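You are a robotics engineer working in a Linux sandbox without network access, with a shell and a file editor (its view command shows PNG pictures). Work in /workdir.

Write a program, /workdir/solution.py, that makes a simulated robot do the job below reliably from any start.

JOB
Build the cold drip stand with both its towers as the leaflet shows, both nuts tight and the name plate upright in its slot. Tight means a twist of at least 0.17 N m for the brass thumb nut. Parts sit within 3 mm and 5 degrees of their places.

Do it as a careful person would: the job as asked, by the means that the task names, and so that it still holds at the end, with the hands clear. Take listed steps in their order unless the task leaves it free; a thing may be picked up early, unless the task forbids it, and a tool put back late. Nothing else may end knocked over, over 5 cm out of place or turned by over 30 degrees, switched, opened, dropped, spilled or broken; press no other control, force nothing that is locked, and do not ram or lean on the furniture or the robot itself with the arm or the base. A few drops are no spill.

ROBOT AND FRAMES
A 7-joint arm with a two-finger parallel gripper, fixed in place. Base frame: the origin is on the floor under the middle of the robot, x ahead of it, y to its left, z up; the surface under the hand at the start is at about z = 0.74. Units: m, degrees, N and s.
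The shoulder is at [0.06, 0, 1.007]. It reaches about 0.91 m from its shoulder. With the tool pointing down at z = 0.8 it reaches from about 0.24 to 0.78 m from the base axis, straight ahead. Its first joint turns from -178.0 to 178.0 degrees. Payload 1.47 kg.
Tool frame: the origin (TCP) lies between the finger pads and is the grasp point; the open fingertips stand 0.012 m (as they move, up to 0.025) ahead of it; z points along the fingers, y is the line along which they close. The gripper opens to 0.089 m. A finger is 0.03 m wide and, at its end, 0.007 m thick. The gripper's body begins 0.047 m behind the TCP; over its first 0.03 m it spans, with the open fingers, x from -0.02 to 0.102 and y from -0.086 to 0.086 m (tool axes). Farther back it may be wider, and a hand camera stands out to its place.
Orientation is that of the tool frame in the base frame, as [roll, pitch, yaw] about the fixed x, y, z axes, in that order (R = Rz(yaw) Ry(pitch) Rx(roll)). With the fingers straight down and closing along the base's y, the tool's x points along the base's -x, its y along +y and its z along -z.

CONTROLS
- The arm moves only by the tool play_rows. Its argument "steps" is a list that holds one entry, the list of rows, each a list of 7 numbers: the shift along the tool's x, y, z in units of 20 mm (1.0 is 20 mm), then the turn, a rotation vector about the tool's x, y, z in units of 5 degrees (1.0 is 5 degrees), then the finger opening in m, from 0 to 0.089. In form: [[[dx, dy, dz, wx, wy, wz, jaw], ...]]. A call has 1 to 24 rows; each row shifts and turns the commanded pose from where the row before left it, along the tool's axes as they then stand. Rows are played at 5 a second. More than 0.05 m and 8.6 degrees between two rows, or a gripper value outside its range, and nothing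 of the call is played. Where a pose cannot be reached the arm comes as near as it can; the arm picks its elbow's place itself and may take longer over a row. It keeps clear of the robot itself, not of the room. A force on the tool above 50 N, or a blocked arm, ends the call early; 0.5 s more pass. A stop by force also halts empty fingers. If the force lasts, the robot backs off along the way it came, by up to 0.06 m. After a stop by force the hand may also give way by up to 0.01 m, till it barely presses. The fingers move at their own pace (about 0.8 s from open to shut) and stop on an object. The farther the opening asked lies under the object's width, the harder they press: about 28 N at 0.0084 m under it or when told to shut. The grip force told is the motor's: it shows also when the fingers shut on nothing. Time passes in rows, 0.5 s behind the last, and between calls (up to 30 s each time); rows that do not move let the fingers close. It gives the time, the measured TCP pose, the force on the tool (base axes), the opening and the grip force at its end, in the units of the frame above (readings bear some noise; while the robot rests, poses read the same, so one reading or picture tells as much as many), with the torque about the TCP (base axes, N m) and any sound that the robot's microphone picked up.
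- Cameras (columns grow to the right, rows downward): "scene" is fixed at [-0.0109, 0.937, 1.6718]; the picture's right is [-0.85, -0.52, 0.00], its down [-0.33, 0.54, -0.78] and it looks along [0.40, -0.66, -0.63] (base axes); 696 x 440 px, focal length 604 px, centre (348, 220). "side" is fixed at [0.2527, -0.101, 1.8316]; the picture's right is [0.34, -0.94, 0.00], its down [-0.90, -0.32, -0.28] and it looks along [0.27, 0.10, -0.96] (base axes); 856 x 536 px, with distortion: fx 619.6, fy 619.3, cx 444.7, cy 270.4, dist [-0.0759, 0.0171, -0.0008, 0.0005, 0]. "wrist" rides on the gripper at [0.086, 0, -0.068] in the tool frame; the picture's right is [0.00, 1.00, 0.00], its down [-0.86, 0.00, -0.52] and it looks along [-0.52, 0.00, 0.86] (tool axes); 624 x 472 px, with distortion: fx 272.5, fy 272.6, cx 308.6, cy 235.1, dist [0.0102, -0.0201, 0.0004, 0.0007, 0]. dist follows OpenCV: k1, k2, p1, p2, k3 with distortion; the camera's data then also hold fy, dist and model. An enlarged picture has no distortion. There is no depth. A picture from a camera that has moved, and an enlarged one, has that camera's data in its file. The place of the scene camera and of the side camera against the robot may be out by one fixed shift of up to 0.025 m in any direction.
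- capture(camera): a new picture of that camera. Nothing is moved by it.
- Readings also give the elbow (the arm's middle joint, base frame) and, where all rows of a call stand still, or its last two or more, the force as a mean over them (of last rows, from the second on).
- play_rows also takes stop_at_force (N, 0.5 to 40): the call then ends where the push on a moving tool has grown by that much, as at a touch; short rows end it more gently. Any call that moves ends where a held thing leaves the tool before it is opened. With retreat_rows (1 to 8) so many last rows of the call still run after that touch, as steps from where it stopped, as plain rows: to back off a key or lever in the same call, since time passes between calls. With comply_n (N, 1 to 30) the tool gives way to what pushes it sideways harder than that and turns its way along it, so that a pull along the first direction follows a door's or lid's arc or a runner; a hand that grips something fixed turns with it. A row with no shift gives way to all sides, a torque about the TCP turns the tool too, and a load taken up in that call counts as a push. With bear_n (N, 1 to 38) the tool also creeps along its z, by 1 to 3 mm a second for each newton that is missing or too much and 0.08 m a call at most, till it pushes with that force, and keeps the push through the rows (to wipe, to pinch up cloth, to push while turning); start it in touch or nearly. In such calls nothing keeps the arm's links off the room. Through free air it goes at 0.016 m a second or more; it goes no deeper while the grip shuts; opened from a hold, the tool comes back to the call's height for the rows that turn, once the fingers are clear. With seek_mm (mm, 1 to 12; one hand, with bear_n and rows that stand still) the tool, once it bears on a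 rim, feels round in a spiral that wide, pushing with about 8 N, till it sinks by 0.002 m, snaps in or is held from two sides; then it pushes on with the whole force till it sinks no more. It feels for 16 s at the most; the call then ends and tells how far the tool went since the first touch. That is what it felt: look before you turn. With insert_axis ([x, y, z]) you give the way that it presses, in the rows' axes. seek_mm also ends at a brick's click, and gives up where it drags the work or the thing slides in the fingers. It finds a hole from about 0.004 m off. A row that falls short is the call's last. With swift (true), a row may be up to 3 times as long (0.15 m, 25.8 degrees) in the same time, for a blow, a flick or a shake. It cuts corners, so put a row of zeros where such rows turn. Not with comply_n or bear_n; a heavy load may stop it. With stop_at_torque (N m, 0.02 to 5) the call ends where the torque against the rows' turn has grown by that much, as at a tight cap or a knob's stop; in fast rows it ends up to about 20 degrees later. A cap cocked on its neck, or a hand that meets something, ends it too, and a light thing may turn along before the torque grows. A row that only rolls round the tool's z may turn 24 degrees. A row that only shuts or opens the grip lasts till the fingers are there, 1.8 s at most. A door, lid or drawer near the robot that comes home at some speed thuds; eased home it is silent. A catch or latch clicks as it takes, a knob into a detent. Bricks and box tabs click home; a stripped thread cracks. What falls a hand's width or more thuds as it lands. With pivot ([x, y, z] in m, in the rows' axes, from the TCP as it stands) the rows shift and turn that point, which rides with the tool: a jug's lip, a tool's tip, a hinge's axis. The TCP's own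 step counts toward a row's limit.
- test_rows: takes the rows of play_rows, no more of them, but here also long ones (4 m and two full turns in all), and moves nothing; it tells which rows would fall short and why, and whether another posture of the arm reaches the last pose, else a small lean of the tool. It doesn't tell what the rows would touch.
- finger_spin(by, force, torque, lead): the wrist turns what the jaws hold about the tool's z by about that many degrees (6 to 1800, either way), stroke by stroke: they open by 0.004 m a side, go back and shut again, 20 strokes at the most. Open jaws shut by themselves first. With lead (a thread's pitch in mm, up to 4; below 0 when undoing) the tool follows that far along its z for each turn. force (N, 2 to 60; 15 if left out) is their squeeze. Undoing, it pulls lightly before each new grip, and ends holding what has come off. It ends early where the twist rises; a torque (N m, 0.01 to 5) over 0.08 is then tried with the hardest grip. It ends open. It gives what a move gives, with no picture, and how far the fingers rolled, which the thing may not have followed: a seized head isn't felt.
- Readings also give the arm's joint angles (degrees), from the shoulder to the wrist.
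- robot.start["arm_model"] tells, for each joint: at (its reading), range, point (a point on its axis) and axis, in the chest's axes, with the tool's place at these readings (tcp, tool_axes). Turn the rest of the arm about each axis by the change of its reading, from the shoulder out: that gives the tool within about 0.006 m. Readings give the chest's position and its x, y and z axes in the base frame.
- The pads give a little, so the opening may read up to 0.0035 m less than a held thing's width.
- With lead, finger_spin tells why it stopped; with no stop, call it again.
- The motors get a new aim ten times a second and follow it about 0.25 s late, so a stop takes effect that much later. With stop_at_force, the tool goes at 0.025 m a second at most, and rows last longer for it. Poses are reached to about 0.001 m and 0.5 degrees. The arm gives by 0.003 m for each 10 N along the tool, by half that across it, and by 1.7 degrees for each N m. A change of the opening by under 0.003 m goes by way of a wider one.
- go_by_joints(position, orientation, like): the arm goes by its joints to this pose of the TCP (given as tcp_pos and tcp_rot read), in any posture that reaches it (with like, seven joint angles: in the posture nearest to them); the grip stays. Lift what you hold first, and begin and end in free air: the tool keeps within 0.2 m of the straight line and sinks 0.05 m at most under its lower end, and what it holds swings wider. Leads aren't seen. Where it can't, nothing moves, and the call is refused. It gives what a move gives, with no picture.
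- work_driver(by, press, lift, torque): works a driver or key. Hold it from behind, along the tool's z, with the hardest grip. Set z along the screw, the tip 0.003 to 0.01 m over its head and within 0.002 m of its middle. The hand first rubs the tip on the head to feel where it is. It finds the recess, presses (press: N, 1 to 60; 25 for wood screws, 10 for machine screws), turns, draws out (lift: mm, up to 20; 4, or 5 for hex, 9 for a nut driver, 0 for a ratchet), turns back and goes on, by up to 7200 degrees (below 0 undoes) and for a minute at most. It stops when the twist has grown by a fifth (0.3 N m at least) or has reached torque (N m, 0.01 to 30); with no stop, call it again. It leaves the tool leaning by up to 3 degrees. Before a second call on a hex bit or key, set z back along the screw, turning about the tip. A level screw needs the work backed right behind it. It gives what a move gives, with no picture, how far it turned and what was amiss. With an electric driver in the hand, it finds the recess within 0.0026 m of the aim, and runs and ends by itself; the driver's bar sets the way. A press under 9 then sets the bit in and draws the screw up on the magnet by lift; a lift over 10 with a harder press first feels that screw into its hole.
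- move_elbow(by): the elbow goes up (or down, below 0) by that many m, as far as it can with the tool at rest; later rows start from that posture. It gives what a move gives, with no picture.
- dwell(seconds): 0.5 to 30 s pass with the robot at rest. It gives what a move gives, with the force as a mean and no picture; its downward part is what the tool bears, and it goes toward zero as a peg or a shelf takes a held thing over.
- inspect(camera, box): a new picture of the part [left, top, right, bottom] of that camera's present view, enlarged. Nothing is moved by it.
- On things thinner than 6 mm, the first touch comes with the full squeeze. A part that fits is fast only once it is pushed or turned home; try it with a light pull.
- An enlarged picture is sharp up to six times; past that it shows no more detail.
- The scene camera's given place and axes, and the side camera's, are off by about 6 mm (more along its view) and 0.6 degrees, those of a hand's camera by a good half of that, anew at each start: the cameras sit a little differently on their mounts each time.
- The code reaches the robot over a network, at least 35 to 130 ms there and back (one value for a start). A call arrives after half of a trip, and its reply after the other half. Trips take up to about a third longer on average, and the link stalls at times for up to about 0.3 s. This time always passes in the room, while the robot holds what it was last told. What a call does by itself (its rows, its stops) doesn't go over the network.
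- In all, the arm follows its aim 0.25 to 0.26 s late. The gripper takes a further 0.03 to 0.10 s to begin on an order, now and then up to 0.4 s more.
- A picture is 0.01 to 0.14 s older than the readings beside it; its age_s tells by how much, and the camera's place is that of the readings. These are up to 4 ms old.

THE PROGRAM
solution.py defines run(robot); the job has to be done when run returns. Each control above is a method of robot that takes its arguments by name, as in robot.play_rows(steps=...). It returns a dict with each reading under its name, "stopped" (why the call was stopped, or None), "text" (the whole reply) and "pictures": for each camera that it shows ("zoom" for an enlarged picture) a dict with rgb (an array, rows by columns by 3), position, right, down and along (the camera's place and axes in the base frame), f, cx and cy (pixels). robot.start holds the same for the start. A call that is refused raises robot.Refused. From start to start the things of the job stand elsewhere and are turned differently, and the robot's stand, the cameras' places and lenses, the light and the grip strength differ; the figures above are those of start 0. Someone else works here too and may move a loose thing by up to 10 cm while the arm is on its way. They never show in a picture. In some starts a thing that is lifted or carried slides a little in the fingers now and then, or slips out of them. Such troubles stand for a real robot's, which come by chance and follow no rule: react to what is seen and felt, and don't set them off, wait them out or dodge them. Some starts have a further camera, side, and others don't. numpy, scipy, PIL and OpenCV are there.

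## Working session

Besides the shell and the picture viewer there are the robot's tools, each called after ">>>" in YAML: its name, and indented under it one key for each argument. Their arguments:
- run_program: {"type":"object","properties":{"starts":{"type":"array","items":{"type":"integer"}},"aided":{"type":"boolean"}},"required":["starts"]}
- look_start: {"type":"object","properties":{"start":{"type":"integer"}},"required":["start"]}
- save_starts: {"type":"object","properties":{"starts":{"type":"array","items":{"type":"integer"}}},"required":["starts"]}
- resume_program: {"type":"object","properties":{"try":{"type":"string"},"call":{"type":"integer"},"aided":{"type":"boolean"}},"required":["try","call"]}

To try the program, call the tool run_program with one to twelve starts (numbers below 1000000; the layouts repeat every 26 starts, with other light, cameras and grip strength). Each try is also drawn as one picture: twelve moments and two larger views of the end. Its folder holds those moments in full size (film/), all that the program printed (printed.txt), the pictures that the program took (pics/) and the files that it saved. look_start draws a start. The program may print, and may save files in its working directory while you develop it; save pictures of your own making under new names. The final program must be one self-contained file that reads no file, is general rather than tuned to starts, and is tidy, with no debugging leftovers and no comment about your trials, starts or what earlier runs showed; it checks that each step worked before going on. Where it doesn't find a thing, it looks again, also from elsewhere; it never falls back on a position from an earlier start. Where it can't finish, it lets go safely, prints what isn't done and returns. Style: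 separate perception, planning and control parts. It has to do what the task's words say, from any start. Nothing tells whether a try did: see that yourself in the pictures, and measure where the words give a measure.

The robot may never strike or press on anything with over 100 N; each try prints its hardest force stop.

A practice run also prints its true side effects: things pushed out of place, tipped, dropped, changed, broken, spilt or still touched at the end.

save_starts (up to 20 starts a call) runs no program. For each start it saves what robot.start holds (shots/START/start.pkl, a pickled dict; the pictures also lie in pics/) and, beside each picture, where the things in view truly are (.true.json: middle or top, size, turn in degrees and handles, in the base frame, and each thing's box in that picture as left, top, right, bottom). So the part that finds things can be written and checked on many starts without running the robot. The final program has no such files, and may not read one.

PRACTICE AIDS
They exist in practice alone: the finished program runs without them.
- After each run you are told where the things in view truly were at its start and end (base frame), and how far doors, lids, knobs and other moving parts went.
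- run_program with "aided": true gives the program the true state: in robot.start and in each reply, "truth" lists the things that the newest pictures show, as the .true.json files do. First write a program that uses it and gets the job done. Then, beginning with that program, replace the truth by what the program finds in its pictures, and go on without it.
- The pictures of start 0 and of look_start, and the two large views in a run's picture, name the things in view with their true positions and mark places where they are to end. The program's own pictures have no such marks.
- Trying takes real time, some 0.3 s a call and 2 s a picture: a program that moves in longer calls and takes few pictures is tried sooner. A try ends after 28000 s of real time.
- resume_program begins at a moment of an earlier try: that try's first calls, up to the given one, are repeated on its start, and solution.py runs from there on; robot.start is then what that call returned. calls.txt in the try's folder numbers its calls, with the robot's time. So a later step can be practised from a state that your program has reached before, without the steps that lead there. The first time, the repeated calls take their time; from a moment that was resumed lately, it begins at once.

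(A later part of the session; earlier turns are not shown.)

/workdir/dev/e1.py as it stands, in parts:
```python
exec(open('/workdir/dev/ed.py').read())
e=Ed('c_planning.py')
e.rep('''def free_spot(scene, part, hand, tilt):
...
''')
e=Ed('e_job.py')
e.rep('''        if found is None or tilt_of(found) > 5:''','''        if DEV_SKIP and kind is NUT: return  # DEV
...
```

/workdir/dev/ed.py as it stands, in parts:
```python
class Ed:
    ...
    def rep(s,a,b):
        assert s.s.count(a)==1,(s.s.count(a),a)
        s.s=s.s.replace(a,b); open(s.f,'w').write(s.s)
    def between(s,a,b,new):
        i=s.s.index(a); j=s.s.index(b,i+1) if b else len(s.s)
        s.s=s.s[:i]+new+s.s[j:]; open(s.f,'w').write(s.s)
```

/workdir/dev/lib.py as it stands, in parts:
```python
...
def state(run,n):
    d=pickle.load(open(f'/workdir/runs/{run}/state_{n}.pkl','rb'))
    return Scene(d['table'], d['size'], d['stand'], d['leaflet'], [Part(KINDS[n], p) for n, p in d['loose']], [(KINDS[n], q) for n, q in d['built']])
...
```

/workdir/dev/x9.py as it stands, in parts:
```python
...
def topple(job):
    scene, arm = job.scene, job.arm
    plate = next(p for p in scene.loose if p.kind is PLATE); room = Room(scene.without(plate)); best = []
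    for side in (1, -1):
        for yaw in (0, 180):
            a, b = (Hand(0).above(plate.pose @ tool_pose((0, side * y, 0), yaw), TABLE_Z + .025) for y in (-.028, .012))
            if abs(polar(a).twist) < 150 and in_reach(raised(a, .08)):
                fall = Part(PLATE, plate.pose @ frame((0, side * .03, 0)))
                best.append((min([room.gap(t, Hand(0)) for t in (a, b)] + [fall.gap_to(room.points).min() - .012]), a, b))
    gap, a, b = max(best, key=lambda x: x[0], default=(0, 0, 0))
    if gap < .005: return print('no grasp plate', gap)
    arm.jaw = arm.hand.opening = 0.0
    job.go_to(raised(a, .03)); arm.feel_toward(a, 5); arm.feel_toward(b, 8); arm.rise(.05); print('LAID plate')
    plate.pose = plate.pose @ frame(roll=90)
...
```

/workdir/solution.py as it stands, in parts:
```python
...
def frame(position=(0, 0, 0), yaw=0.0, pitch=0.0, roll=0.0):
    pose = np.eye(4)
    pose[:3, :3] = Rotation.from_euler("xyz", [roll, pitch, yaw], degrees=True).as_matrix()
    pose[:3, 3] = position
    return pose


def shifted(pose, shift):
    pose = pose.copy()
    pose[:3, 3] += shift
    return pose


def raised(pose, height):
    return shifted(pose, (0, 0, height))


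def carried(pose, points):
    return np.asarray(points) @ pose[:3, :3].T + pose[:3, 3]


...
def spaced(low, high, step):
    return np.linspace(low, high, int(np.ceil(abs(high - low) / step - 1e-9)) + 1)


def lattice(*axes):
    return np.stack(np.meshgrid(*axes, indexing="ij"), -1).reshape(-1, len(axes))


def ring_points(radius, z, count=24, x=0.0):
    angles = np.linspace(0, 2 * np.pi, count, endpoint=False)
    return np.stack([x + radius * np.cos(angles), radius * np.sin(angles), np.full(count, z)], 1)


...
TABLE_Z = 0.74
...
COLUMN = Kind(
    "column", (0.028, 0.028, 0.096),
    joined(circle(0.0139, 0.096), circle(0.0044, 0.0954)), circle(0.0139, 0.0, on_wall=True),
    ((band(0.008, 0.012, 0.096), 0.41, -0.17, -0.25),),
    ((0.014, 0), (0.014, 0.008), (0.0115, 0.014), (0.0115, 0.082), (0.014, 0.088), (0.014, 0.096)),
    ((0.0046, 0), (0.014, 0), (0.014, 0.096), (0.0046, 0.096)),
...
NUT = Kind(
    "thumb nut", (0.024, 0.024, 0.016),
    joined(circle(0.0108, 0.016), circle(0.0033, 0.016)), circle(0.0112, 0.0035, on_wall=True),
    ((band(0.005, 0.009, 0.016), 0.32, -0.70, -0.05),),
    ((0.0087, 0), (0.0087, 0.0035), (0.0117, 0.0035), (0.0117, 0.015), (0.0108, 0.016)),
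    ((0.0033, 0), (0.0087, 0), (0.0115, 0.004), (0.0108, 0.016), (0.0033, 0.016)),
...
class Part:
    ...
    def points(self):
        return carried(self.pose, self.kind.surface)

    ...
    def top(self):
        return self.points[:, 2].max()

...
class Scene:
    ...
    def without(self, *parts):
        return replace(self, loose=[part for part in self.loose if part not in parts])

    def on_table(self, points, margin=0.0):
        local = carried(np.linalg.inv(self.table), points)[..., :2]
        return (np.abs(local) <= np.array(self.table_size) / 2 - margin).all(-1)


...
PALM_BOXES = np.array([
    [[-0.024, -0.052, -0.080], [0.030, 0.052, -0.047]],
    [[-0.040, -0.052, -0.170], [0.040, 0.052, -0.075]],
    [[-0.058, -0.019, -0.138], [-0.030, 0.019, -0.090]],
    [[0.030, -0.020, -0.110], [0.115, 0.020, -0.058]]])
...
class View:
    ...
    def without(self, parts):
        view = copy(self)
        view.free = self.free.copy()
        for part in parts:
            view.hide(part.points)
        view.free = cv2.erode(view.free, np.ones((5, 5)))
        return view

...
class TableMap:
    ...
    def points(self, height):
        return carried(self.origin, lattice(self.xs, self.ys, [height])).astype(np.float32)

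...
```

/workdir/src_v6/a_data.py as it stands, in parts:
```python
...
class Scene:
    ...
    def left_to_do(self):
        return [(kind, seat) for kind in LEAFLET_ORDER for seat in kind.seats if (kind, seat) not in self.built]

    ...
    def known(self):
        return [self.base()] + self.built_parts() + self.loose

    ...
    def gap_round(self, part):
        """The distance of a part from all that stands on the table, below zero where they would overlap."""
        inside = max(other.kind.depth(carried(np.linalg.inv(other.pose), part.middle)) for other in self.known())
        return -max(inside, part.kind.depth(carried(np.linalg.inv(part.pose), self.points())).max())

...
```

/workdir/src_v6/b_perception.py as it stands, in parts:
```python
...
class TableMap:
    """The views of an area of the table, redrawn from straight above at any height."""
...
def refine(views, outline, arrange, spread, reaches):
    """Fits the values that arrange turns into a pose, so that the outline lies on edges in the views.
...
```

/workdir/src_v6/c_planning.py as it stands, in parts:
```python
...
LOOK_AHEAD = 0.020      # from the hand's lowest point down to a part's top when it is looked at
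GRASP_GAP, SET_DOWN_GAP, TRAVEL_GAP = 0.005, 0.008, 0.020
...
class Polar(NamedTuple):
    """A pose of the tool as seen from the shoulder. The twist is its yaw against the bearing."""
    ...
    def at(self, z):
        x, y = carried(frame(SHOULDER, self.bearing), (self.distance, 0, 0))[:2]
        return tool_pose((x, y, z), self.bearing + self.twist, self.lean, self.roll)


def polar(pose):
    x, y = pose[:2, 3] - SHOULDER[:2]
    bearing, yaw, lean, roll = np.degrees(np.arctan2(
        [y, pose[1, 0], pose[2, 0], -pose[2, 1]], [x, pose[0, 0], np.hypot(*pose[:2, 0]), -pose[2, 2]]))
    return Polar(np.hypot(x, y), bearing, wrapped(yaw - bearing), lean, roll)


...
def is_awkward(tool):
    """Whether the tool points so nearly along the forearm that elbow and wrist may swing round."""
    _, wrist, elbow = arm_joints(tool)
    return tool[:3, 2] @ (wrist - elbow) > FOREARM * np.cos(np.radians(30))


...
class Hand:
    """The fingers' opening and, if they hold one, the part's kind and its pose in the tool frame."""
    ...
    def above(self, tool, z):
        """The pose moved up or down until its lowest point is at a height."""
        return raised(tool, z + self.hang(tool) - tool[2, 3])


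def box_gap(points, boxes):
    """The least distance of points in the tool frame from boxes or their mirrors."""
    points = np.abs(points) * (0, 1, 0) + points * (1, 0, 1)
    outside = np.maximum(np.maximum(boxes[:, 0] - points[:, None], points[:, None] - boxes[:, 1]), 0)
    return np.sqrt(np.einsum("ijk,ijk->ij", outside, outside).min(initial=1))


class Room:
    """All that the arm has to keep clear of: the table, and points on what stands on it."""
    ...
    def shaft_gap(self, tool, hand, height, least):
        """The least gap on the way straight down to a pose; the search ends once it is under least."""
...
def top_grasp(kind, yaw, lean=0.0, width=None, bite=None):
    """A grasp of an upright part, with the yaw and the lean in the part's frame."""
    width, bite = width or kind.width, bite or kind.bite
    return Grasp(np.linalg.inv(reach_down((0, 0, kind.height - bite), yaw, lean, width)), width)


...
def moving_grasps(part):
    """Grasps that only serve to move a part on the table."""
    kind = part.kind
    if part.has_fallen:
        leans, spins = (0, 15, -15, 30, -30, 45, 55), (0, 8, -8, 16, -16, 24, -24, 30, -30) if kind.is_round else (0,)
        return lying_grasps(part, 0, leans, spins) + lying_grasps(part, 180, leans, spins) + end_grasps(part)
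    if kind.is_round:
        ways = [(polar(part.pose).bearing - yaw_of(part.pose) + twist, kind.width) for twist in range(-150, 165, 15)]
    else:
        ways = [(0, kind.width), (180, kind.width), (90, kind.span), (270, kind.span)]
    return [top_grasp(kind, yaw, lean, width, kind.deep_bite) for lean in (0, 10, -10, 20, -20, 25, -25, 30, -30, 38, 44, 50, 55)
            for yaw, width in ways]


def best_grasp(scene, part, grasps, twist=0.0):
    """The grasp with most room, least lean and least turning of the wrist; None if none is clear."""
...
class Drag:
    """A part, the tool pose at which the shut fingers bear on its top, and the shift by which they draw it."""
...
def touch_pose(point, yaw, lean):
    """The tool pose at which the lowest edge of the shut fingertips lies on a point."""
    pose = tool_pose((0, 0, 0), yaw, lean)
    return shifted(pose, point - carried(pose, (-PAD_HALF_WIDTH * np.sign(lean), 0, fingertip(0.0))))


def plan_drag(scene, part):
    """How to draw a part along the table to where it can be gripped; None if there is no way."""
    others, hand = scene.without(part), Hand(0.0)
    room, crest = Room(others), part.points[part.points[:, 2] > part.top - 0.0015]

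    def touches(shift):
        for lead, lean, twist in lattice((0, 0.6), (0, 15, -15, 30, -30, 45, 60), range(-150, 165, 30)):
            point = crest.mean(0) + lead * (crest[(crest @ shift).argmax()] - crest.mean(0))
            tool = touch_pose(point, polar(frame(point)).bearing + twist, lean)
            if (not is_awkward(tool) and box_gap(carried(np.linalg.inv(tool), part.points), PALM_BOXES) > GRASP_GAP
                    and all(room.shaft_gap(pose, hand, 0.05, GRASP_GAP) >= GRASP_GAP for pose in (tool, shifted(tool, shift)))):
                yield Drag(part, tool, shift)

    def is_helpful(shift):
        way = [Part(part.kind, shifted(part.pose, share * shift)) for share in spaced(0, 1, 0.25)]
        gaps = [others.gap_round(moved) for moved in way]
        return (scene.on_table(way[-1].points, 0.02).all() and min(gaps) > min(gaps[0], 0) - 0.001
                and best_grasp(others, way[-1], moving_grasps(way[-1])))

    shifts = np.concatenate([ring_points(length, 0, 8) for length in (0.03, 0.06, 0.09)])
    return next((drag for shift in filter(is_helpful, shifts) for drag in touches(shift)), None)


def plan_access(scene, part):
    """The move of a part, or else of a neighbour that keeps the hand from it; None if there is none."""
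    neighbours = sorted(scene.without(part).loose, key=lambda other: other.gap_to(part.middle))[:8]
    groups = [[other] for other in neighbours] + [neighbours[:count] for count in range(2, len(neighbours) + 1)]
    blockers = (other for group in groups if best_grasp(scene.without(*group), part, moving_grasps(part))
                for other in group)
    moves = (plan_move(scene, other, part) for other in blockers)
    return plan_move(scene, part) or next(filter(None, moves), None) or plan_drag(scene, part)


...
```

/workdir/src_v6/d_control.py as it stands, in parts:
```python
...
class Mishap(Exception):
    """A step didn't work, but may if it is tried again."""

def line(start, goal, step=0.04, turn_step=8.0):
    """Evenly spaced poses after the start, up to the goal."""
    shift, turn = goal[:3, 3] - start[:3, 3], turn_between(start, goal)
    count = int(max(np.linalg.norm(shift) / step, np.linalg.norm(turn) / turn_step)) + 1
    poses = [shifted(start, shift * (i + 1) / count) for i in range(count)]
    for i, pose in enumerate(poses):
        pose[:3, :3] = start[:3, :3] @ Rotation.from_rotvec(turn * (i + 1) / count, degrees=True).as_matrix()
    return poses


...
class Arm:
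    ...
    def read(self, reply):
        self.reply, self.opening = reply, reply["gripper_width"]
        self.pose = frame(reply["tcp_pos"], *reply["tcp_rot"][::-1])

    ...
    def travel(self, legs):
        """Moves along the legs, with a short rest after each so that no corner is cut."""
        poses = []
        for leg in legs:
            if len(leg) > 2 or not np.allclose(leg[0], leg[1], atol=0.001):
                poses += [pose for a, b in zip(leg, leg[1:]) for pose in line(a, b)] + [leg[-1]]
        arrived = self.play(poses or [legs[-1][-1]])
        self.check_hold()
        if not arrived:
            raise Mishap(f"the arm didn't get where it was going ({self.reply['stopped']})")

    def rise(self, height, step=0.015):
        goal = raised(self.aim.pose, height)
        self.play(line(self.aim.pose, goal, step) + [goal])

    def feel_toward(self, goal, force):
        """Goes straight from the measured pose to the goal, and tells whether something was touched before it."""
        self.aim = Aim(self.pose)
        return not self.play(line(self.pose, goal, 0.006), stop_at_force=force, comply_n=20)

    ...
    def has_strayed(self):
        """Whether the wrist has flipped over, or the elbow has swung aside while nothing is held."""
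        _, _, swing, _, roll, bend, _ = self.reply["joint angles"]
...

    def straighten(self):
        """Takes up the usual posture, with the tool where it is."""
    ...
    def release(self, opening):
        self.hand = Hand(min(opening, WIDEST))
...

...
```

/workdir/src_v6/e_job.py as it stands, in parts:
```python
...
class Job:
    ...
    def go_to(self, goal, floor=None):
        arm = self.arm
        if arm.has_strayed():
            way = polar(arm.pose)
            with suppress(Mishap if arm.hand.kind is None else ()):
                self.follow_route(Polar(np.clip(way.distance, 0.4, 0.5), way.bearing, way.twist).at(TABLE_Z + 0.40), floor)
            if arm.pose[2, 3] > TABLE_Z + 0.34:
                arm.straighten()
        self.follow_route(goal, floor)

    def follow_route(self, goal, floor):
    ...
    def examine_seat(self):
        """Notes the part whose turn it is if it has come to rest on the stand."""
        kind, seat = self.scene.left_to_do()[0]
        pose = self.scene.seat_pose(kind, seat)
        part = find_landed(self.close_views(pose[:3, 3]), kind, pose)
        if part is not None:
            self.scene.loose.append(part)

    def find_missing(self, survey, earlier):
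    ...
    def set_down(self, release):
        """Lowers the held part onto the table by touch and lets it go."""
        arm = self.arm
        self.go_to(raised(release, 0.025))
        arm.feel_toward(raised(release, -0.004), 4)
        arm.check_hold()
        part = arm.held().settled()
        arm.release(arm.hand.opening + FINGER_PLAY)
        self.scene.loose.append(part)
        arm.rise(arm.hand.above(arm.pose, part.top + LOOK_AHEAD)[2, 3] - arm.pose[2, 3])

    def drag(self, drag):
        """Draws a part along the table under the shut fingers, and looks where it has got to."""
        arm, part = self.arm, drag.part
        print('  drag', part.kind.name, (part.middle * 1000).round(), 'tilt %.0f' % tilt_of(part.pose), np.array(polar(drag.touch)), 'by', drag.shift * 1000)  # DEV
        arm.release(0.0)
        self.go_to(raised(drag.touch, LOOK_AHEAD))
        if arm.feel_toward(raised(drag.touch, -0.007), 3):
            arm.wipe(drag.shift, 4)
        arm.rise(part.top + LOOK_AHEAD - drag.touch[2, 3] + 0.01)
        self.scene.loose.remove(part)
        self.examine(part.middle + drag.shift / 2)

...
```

```bash
cd /workdir; cat > /tmp/e7.py <<'E'
exec(open('/workdir/dev/ed.py').read())
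e=Ed('c_planning.py')
e.between('def plan_drag(','def plan_access(','''def touch_for(room, part, shift):
    """A tool pose on a part's top from which the hand has room to follow a shift, or None."""
    crest = part.points[part.points[:, 2] > part.top - 0.0015]
    middle, front = crest.mean(0), crest[(crest @ shift).argmax()]
    for lead, lean, twist in lattice((0, 0.6), (0, 15, -15, 30, -30, 42, 52), range(-150, 165, 30)):
        point = middle + lead * (front - middle)
        tool = touch_pose(point, polar(frame(point)).bearing + twist, lean)
        if (box_gap(carried(np.linalg.inv(tool), part.points), PALM_BOXES) > GRASP_GAP
                and all(not is_awkward(pose) and room.shaft_gap(pose, Hand(0.0), 0.05, GRASP_GAP) >= GRASP_GAP
                        for pose in (tool, shifted(tool, shift)))):
            return tool
    return None


def plan_drag(scene, part):
    """How to draw a part along the table to where it can be gripped; None if there is no way.

    Of the fallen parts, slim ones slide best along their axis, and wide ones roll best across it.
    """
    others, (x, y, _) = scene.without(part), part.pose[:3, 2]
    room, hard_way = Room(others), (x, y, 0) if part.kind.size[0] > 0.05 else (-y, x, 0)
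    directions = carried(frame(yaw=np.degrees(np.arctan2(y, x))), ring_points(1, 0, 8))
    shifts = {length + 0.1 * abs(way @ hard_way) + 1e-6 * index: length * way
              for length in (0.03, 0.06, 0.09) for index, way in enumerate(directions)}
    for _, shift in sorted(shifts.items()):
        stages = [Part(part.kind, shifted(part.pose, share * shift)) for share in spaced(0, 1, 0.25)]
        gaps, moved = [others.gap_round(stage) for stage in stages], stages[-1]
        if (scene.on_table(moved.points, 0.02).all() and min(gaps) > min(gaps[0], 0) - 0.001
                and best_grasp(others, moved, moving_grasps(moved))):
            touch = touch_for(room, part, shift)
            if touch is not None:
                return Drag(part, touch, shift)
    return None


''')
e.rep('''    shifts = {length + 0.1 * abs(way @ hard_way) + 1e-6 * index: length * way
              for length in (0.03, 0.06, 0.09) for index, way in enumerate(directions)}
    for _, shift in sorted(shifts.items()):
''','''    shifts = [length * way for length in (0.03, 0.06, 0.09) for way in directions]
    for shift in sorted(shifts, key=lambda s: np.linalg.norm(s) + 0.1 * abs(s @ hard_way) / np.linalg.norm(s)):
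''')
e.rep('''    """The move of a part, or else of a neighbour that keeps the hand from it; None if there is none."""''','''    """A move of a part, else of a neighbour that keeps the hand from it, else a drag; None if there is none."""''')
e.rep('''        leans, spins = (0, 15, -15, 30, -30, 45, 55), (0, 8, -8, 16, -16, 24, -24, 30, -30) if kind.is_round else (0,)
''','''        leans = (0, 15, -15, 30, -30, 45, 55)
        spins = (0, 8, -8, 16, -16, 24, -24, 30, -30) if kind.is_round else (0,)
''')
e.rep('''    return [top_grasp(kind, yaw, lean, width, kind.deep_bite) for lean in (0, 10, -10, 20, -20, 25, -25, 30, -30, 38, 44, 50, 55)
            for yaw, width in ways]''','''    return [top_grasp(kind, yaw, lean, width, kind.deep_bite)
            for lean in (0, 10, -10, 20, -20, 25, -25, 30, -30, 38, 44, 50, 55) for yaw, width in ways]''')
e=Ed('d_control.py')
e.rep('''    def feel_toward(self, goal, force):''','''    def rise_over(self, part):
        """Goes straight up until the hand is clear of a part's top."""
        self.rise(self.hand.above(self.pose, part.top + LOOK_AHEAD)[2, 3] - self.pose[2, 3])

    def feel_toward(self, goal, force):''')
e=Ed('e_job.py')
e.rep('''        self.scene.loose.append(part)
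        arm.rise(arm.hand.above(arm.pose, part.top + LOOK_AHEAD)[2, 3] - arm.pose[2, 3])''','''        self.scene.loose.append(part)
        arm.rise_over(part)''')
e.rep('''        arm.rise(arm.hand.above(arm.pose, part.top + LOOK_AHEAD)[2, 3] - arm.pose[2, 3])''','''        arm.rise_over(part)''')
e.rep('''        arm.rise(part.top + LOOK_AHEAD - drag.touch[2, 3] + 0.01)''','''        arm.rise_over(part)''')
e.rep('''        arm.release(0.0)
        self.go_to(raised(drag.touch, LOOK_AHEAD))''','''        arm.jaw = arm.hand.opening = 0.0
        self.go_to(raised(drag.touch, LOOK_AHEAD))''')
e.between('        if arm.has_strayed():','        self.follow_route(goal, floor)','''        if arm.has_strayed():
            way = polar(arm.pose)
            aloft = Polar(np.clip(way.distance, 0.4, 0.5), way.bearing, way.twist).at(TABLE_Z + 0.40)
            with suppress(Shortfall):
                self.follow_route(aloft, floor)
            if arm.pose[2, 3] > aloft[2, 3] - 0.06:
                arm.straighten()
''')
e=Ed('d_control.py')
e.rep('''def line(start, goal''','''class Shortfall(Mishap):
    """The arm stopped short of where it was going."""


def line(start, goal''')
e.rep('''raise Mishap(f"the arm didn't get where''','''raise Shortfall(f"the arm didn't get where''')
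E
python3 /tmp/e7.py; cat > /tmp/v1.py <<'E'
exec(open('/workdir/dev/lib.py').read())
for run,m,kind,site in (('031_start52','m7',NUT,(.588,.054)),('031_start63','m7',COLUMN,(.592,.041)),('037_start54','4',COLUMN,(.342,.841))):
    sc=state(run,m); part=min((p for p in sc.loose if p.kind is kind),key=lambda p:np.hypot(*(p.middle[:2]-site)))
    d=plan_access(sc,part); print(run,type(d).__name__,(np.array(polar(d.touch)),d.shift*1000,part.pose[:3,2]) if isinstance(d,Drag) else '')
E
python3 /tmp/v1.py; timeout 400 python3 dev/p43.py $(tail -1 /tmp/mc0.txt) | sed 's/np.float[0-9]*//g' > /tmp/mc3.txt; head -1 /tmp/mc3.txt; python3 build.py && awk 'length>120' solution.py | wc -l; awk 'length>124' solution.py | cut -c1-60; wc -l solution.py; python3 -m pyflakes solution.py 2>&1 | head; sed -n 1,8p solution.py
```

```text
031_start52 Drag (array([  0.53,   5.37, 120.47,  42.  ,  -0.  ]), array([30.,  0.,  0.]), array([0., 0., 1.]))
031_start63 Move 
037_start54 NoneType 
Counter({'Drag': 31, 'Move': 25, None: 19, 'Move-other': 4}) max s 12
11
        points = lattice(*[spaced(-extent / 2, extent / 2, 0
        for start, end, radius in ((neck, flange, 0.050), (f
        area = TableMap([view.without(scene.known(), scene.l
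2037 solution.py
python3.13: No module named pyflakes
"""Builds the cold drip stand in the order of its leaflet.

The hand camera surveys the table and is calibrated on the stand's base. Each part is then looked
at closely, picked from above, checked in the hand, lowered by touch and checked in its place.
Parts that can't be picked from above are first set down on a free spot.

Units are m, degrees, N and s. Poses are 4 x 4 matrices in the robot's base frame.
"""
```

```bash
cd /workdir; grep -n "" src/*.py | grep -v "# DEV$" | awk -F: '{l=$0; sub(/^[^:]*:[^:]*:/,"",l); if (length(l)>120) print $1":"$2": "l}'; python3 - <<'E'
import ast,re
s=open('/workdir/solution.py').read(); t=ast.parse(s)
names=[n.name for n in ast.walk(t) if isinstance(n,(ast.FunctionDef,ast.ClassDef))]+[x.id for n in t.body if isinstance(n,ast.Assign) for g in n.targets for x in ast.walk(g) if isinstance(x,ast.Name)]
print('unused',[n for n in names if len(re.findall(r'\b'+n+r'\b',s))<2 and not n.startswith('__')])
print([l for l in s.split('\n') if 'print(' in l or 'open(' in l or 'DEV' in l or 'truth' in l])
E
```

```text
src/a_data.py:107:     ends = np.array([[-half_length, front, z], [half_length, front, z], [half_length, back, z], [-half_length, back, z]])
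src/a_data.py:220:         points = lattice(*[spaced(-extent / 2, extent / 2, 0.008) for extent in (length, breadth)], spaced(0, height, 0.008))
src/a_data.py:232:         heights = (np.outer(np.abs(np.sin(angles)), y) + np.outer(np.cos(angles), (self.balance or z.mean()) - z)).max(1)
src/a_data.py:404:         return list((Counter(kind for kind, _ in self.left_to_do()) - Counter(part.kind for part in self.loose)).elements())
src/b_perception.py:311:     return refine(views, outline, lambda v: frame(pose[:3, 3] + (*v[:2], 0), v[2] * turns) @ shifted(pose, -pose[:3, 3]),
src/b_perception.py:406:     part = Part(kind, refine(views, kind.contour, arrange, (0.003, 0.003, 0.001, 5, 5, 5), (0.003, 0.002, 0.0015, 0.001)))
src/b_perception.py:440:     views = [view.without([part for part in scene.known() if part.top > site[2] + 0.002], scene.leaflet) for view in views]
src/b_perception.py:481:         grid = lattice(*[spaced(0.029 - extent / 2, extent / 2 - 0.029, 0.058) for extent in (length, breadth)], [height])
src/b_perception.py:515:     return pose if score > (0.4 if part.has_fallen else kind.least_score) and misfit < (4 if score < 0.8 else 8) else None
src/c_planning.py:121:         for start, end, radius in ((neck, flange, 0.050), (flange, wrist, 0.060), (wrist, elbow, 0.065), (strut, fork, 0.055)):
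src/e_job.py:77:         area = TableMap([view.without(scene.known(), scene.leaflet) for view in views], frame((*site[:2], TABLE_Z)), (0.16, 0.16))
unused ['run']
['                print(f"Looking again: {mishap}.")', '            print(f"Stopped: {reason}.")', '    print("Not done: " + ", ".join(kind.name for kind, _ in left) if left else "The stand is built.")']
```

```bash
cd /workdir; ls; wc -l src/*.py solution.py; awk 'length > 120 {print FILENAME": "FNR": "$0}' src/*.py | grep -v "# DEV"
```

```text
build.py
dev
mont.py
pics
runs
shots
solution.py
solution_v4.py
src
src_v1
src_v3
src_v4
src_v5
src_v6
start0
   480 src/a_data.py
   544 src/b_perception.py
   463 src/c_planning.py
   189 src/d_control.py
   389 src/e_job.py
  2037 solution.py
  4102 total
src/a_data.py: 107:     ends = np.array([[-half_length, front, z], [half_length, front, z], [half_length, back, z], [-half_length, back, z]])
src/a_data.py: 220:         points = lattice(*[spaced(-extent / 2, extent / 2, 0.008) for extent in (length, breadth)], spaced(0, height, 0.008))
src/a_data.py: 232:         heights = (np.outer(np.abs(np.sin(angles)), y) + np.outer(np.cos(angles), (self.balance or z.mean()) - z)).max(1)
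src/a_data.py: 404:         return list((Counter(kind for kind, _ in self.left_to_do()) - Counter(part.kind for part in self.loose)).elements())
src/b_perception.py: 311:     return refine(views, outline, lambda v: frame(pose[:3, 3] + (*v[:2], 0), v[2] * turns) @ shifted(pose, -pose[:3, 3]),
src/b_perception.py: 406:     part = Part(kind, refine(views, kind.contour, arrange, (0.003, 0.003, 0.001, 5, 5, 5), (0.003, 0.002, 0.0015, 0.001)))
src/b_perception.py: 440:     views = [view.without([part for part in scene.known() if part.top > site[2] + 0.002], scene.leaflet) for view in views]
src/b_perception.py: 481:         grid = lattice(*[spaced(0.029 - extent / 2, extent / 2 - 0.029, 0.058) for extent in (length, breadth)], [height])
src/b_perception.py: 515:     return pose if score > (0.4 if part.has_fallen else kind.least_score) and misfit < (4 if score < 0.8 else 8) else None
src/c_planning.py: 121:         for start, end, radius in ((neck, flange, 0.050), (flange, wrist, 0.060), (wrist, elbow, 0.065), (strut, fork, 0.055)):
src/e_job.py: 77:         area = TableMap([view.without(scene.known(), scene.leaflet) for view in views], frame((*site[:2], TABLE_Z)), (0.16, 0.16))
```

```bash
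cd /workdir; cat dev/ed.py; cat dev/t024.py
```

```text
class Ed:
    def __init__(s,f): s.f='/workdir/src/'+f; s.s=open(s.f).read()
    def rep(s,a,b):
        assert s.s.count(a)==1,(s.s.count(a),a)
        s.s=s.s.replace(a,b); open(s.f,'w').write(s.s)
    def between(s,a,b,new):
        i=s.s.index(a); j=s.s.index(b,i+1) if b else len(s.s)
        s.s=s.s[:i]+new+s.s[j:]; open(s.f,'w').write(s.s)
import numpy as np
# carafe column glass basket disc valve tank lid, twice (mm)
D={104:"517 63 517 -88 518 -23 518 64 518 63 518 -23 518 63 517 -23 517 -23 517 129 517 64 519 -23 519 -23 518 63 518 -22 518 63",
105:"517 27 517 178 517 113 518 27 519 113 518 112 517 27 517 113 517 112 517 -37 518 27 518 113 518 26 518 26 518 113 517 27",
106:"357 445 463 338 417 385 357 446 357 447 357 446 356 446 356 446 417 385 310 491 357 446 418 386 418 386 417 385 417 385 418 385",
107:"463 340 416 385 462 340 463 340 463 340 524 279 523 278 524 278 524 278 569 232 524 279 524 279 524 278 463 339 463 340 462 339",
108:"453 349 498 303 391 410 393 411 392 411 453 349 392 410 392 410 392 410 346 456 452 349 453 349 453 349 393 410 453 349 452 349",
109:"498 375 605 268 498 375 559 314 499 376 559 314 498 375 497 375 559 314 452 421 558 315 498 376 559 315 498 376 559 314 559 315",
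110:"428 374 381 420 488 313 428 375 489 315 488 315 427 375 427 374 487 314 534 268 428 375 488 314 429 375 428 375 487 315 487 314",
111:"357 445 311 491 357 445 416 385 356 446 356 446 356 446 417 384 416 384 463 338 417 385 357 446 417 385 416 385 416 384 356 445",
112:"453 349 346 456 453 349 453 350 392 410 392 411 452 350 452 350 392 410 498 303 392 411 392 411 455 350 453 350 391 410 391 410",
113:"516 -286 409 -392 456 -346 455 -346 516 -286 455 -346 455 -345 516 -285 455 -346 562 -239 517 -285 517 -286 455 -346 516 -286 516 -285 455 -345",
114:"467 163 467 228 467 164 468 164 467 164 467 163 467 164 467 164 468 77 467 13 467 78 468 78 468 78 468 78 467 78 467 77",
119:"523 279 417 385 463 339 524 280 462 340 462 339 462 340 462 340 462 339 569 232 523 278 463 339 523 280 523 279 523 279 523 278"}
names='carafe column glass basket disc valve tank lid'.split(); R={n:[] for n in names}
for k,s in D.items():
    p=np.array(s.split(),float).reshape(2,8,2); a,b=p[:,1]; o=(a+b)/2; x=(b-a)/np.linalg.norm(b-a); y=np.array([-x[1],x[0]])
    if y@o<0: x,y=-x,-y
    for i,n in enumerate(names):
        for q in p[:,i]:
            l=np.array([(q-o)@x,(q-o)@y]); l[0]-=np.sign(l[0])*(108 if n=='column' else 43); R[n].append(l)
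np.set_printoptions(precision=2,suppress=True)
for n in names: v=np.array(R[n]); print('%-7s'%n,v.mean(0),v.std(0),'max %.1f'%np.linalg.norm(v,axis=1).max())
```

```bash
cd /workdir; p(){ sed -n "$2,$3p" src/$1; echo ----; }; p a_data.py 103 109; p a_data.py 217 235; p a_data.py 401 405; p b_perception.py 305 314; p b_perception.py 398 409; p b_perception.py 436 442; p b_perception.py 478 483; p b_perception.py 508 516; p c_planning.py 118 124; p e_job.py 74 79
```

```text
    return np.array([[start + share * (end - start), (end - start) / length, UP] for share in shares])


def rectangle(half_length, front, back, z, step):
    ends = np.array([[-half_length, front, z], [half_length, front, z], [half_length, back, z], [-half_length, back, z]])
    return joined(*[segment(start, end, min(step, np.linalg.norm(end - start) / 8))
                    for start, end in zip(ends, np.roll(ends, -1, 0))])
----
            rings = [start + share * (end - start) for start, end in zip(ends, ends[1:])
                     for share in spaced(0, 1, 0.008 / np.linalg.norm(end - start))[:-1]]
            return np.concatenate([ring_points(r, z, int(r * 800) + 1) for r, z in rings])
        points = lattice(*[spaced(-extent / 2, extent / 2, 0.008) for extent in (length, breadth)], spaced(0, height, 0.008))
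        return points[(np.abs(points) > np.array([length / 2, breadth / 2, height]) - 1e-6).any(1)]

    def width_at(self, height):
        """Its width between pads that grip it at a height, from the side or by its ends."""
        x, _, z = self.surface.T
        return 2 * x[np.abs(z - height) < 0.012].max()

    def rest_tilt(self, tilt):
        """The tilt to which it falls when it is let go at a tilt."""
        _, y, z = self.surface.T
        angles = np.radians(np.arange(-1, 182))
        heights = (np.outer(np.abs(np.sin(angles)), y) + np.outer(np.cos(angles), (self.balance or z.mean()) - z)).max(1)
        tilt = round(tilt)
        while step := heights[tilt:tilt + 3].argmin() - 1:
            tilt += int(step)
----

    def missing(self):
        """The kinds, one for each part, that are neither built in nor known to lie about."""
        return list((Counter(kind for kind, _ in self.left_to_do()) - Counter(part.kind for part in self.loose)).elements())

----


def settle(views, outline, kind, pose, search):
    """The best pose within the search distance of a pose, at the same height and tilt."""
    pose = best_shift(views, outline, pose, search, 0.0007)[1]
    turns = not kind.is_round or Part(kind, pose).has_fallen
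    return refine(views, outline, lambda v: frame(pose[:3, 3] + (*v[:2], 0), v[2] * turns) @ shifted(pose, -pose[:3, 3]),
                  (0.003, 0.003, 3), (0.003, 0.002, 0.001, 0.0007) if turns else (0.001, 0.0007))


----
def fit_freely(views, kind, pose):
    """The score and the part for a rough pose that is fitted with no tilt or height held."""
    middle = frame((0, 0, kind.height / 2))

    def arrange(values):
        turn = frame((0, 0, 0), 0 if kind.is_round else values[5], *values[3:5])
        return shifted(pose @ middle @ turn @ np.linalg.inv(middle), values[:3])

    part = Part(kind, refine(views, kind.contour, arrange, (0.003, 0.003, 0.001, 5, 5, 5), (0.003, 0.002, 0.0015, 0.001)))
    sunk = max(0.0, TABLE_Z - 0.0015 - part.bottom)
    doubt = 40 * sunk + 0.04 * max(0.0, hue_misfit(views, part) ** 2 - 1)
    return agreement(views, kind.contour, part.pose, least_shown=1.5)[0] - doubt, part
----


def find_resting(views, scene, kind, site):
    """The score and the part that fit best near a site, where the part rests by itself on the site's level."""
    views = [view.without([part for part in scene.known() if part.top > site[2] + 0.002], scene.leaflet) for view in views]
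    found = []
    for headings in resting_attitudes(kind):
----
    found = []
    for board in scene.boards():
        length, breadth, height = board.kind.size
        grid = lattice(*[spaced(0.029 - extent / 2, extent / 2 - 0.029, 0.058) for extent in (length, breadth)], [height])
        for site in carried(board.pose, grid):
            showing = [view for view in views if sample(view.free, view.project(site[None]))[0] > 0.99]
----
    """The exact pose of a part in a close view, or None if it isn't about where it was."""
    kind = part.kind
    outline = kind.contour if part.has_fallen else kind.outline
    pose = settle([view], outline, kind, part.pose, 0.008)
    score = agreement([view], outline, pose)[0]
    misfit = 0.0 if part.has_fallen else colour_misfit([view], kind, pose)
    print('    locate', kind.name, (pose[:2, 3] * 1000).round(1), 'shift %.1f score %.2f colour %.1f' % (apart(pose, part.pose) * 1000, score, misfit))  # DEV
    return pose if score > (0.4 if part.has_fallen else kind.least_score) and misfit < (4 if score < 0.8 else 8) else None

----
        strut = wrist + STRUT_ASIDE * np.cross(tool[:3, 2], flange - wrist) / WRIST_ASIDE
        fork = wrist + STRUT_LENGTH * (elbow - wrist) / FOREARM
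        high = self.points[self.points[:, 2] > min(wrist[2], neck[2]) - 0.15]
        for start, end, radius in ((neck, flange, 0.050), (flange, wrist, 0.060), (wrist, elbow, 0.065), (strut, fork, 0.055)):
            share = np.clip((high - start) @ (end - start) / np.sum((end - start) ** 2), 0, 1)
            distances = np.linalg.norm(high - start - share[:, None] * (end - start), axis=1)
            gaps.append(distances.min(initial=start[2] - TABLE_Z) - radius)
----
        """Looks at a site from three sides, and notes a missing part that is there in any attitude."""
        scene = self.scene
        views, found = self.close_views(site), []
        area = TableMap([view.without(scene.known(), scene.leaflet) for view in views], frame((*site[:2], TABLE_Z)), (0.16, 0.16))
        for kind in set(scene.missing()):
            middles = [middle for middle in area.patches(scene, kind, 1) if np.hypot(*(middle - site)[:2]) > 0.012]
----
```

```bash
cd /workdir; cat > /tmp/w.py <<'EOF'
exec(open('/workdir/dev/ed.py').read())
e=Ed('a_data.py')
e.rep("""    ends = np.array([[-half_length, front, z], [half_length, front, z], [half_length, back, z], [-half_length, back, z]])
""","""    ends = np.array([[-half_length, front, z], [half_length, front, z],
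                     [half_length, back, z], [-half_length, back, z]])
""")
e.rep("""        points = lattice(*[spaced(-extent / 2, extent / 2, 0.008) for extent in (length, breadth)], spaced(0, height, 0.008))
""","""        points = lattice(*[spaced(-extent / 2, extent / 2, 0.008) for extent in (length, breadth)],
                         spaced(0, height, 0.008))
""")
e.rep("""        heights = (np.outer(np.abs(np.sin(angles)), y) + np.outer(np.cos(angles), (self.balance or z.mean()) - z)).max(1)
""","""        balance = self.balance or z.mean()
        heights = (np.outer(np.abs(np.sin(angles)), y) + np.outer(np.cos(angles), balance - z)).max(1)
""")
e.rep("""        return list((Counter(kind for kind, _ in self.left_to_do()) - Counter(part.kind for part in self.loose)).elements())
""","""        needed = Counter(kind for kind, _ in self.left_to_do())
        return list((needed - Counter(part.kind for part in self.loose)).elements())
""")
e=Ed('b_perception.py')
e.rep("""    return refine(views, outline, lambda v: frame(pose[:3, 3] + (*v[:2], 0), v[2] * turns) @ shifted(pose, -pose[:3, 3]),
""","""    attitude = shifted(pose, -pose[:3, 3])
    return refine(views, outline, lambda v: frame(pose[:3, 3] + (*v[:2], 0), v[2] * turns) @ attitude,
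""")
e.rep("""    part = Part(kind, refine(views, kind.contour, arrange, (0.003, 0.003, 0.001, 5, 5, 5), (0.003, 0.002, 0.0015, 0.001)))
""","""    part = Part(kind, refine(views, kind.contour, arrange, (0.003, 0.003, 0.001, 5, 5, 5),
                             (0.003, 0.002, 0.0015, 0.001)))
""")
e.rep("""    views = [view.without([part for part in scene.known() if part.top > site[2] + 0.002], scene.leaflet) for view in views]
""","""    higher = [part for part in scene.known() if part.top > site[2] + 0.002]
    views = [view.without(higher, scene.leaflet) for view in views]
""")
e.rep("""        grid = lattice(*[spaced(0.029 - extent / 2, extent / 2 - 0.029, 0.058) for extent in (length, breadth)], [height])
""","""        grid = lattice(*[spaced(0.029 - extent / 2, extent / 2 - 0.029, 0.058) for extent in (length, breadth)],
                       [height])
""")
e.rep("""    return pose if score > (0.4 if part.has_fallen else kind.least_score) and misfit < (4 if score < 0.8 else 8) else None
""","""    least_score = 0.4 if part.has_fallen else kind.least_score
    return pose if score > least_score and misfit < (4 if score < 0.8 else 8) else None
""")
e=Ed('c_planning.py')
e.rep("""        for start, end, radius in ((neck, flange, 0.050), (flange, wrist, 0.060), (wrist, elbow, 0.065), (strut, fork, 0.055)):
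""","""        links = (neck, flange, 0.050), (flange, wrist, 0.060), (wrist, elbow, 0.065), (strut, fork, 0.055)
        for start, end, radius in links:
""")
e=Ed('e_job.py')
e.rep("""        area = TableMap([view.without(scene.known(), scene.leaflet) for view in views], frame((*site[:2], TABLE_Z)), (0.16, 0.16))
""","""        area = TableMap([view.without(scene.known(), scene.leaflet) for view in views],
                        frame((*site[:2], TABLE_Z)), (0.16, 0.16))
""")
EOF
python3 /tmp/w.py && python3 build.py && awk 'length > 120' solution.py | wc -l; python3 -m pyflakes solution.py 2>&1 | head; grep -n "attitude\b" src/b_perception.py | head; python3 -c "import solution; print('ok')"; cp -r src src_v7; cp solution.py solution_v7.py
```

```text
0
python3.13: No module named pyflakes
311:    attitude = shifted(pose, -pose[:3, 3])
312:    return refine(views, outline, lambda v: frame(pose[:3, 3] + (*v[:2], 0), v[2] * turns) @ attitude,
432:    for attitude in attitudes:
433:        part = Part(kind, attitude)
434:        pose = shifted(attitude, np.subtract(site, (*part.middle[:2], part.bottom)))
ok
```

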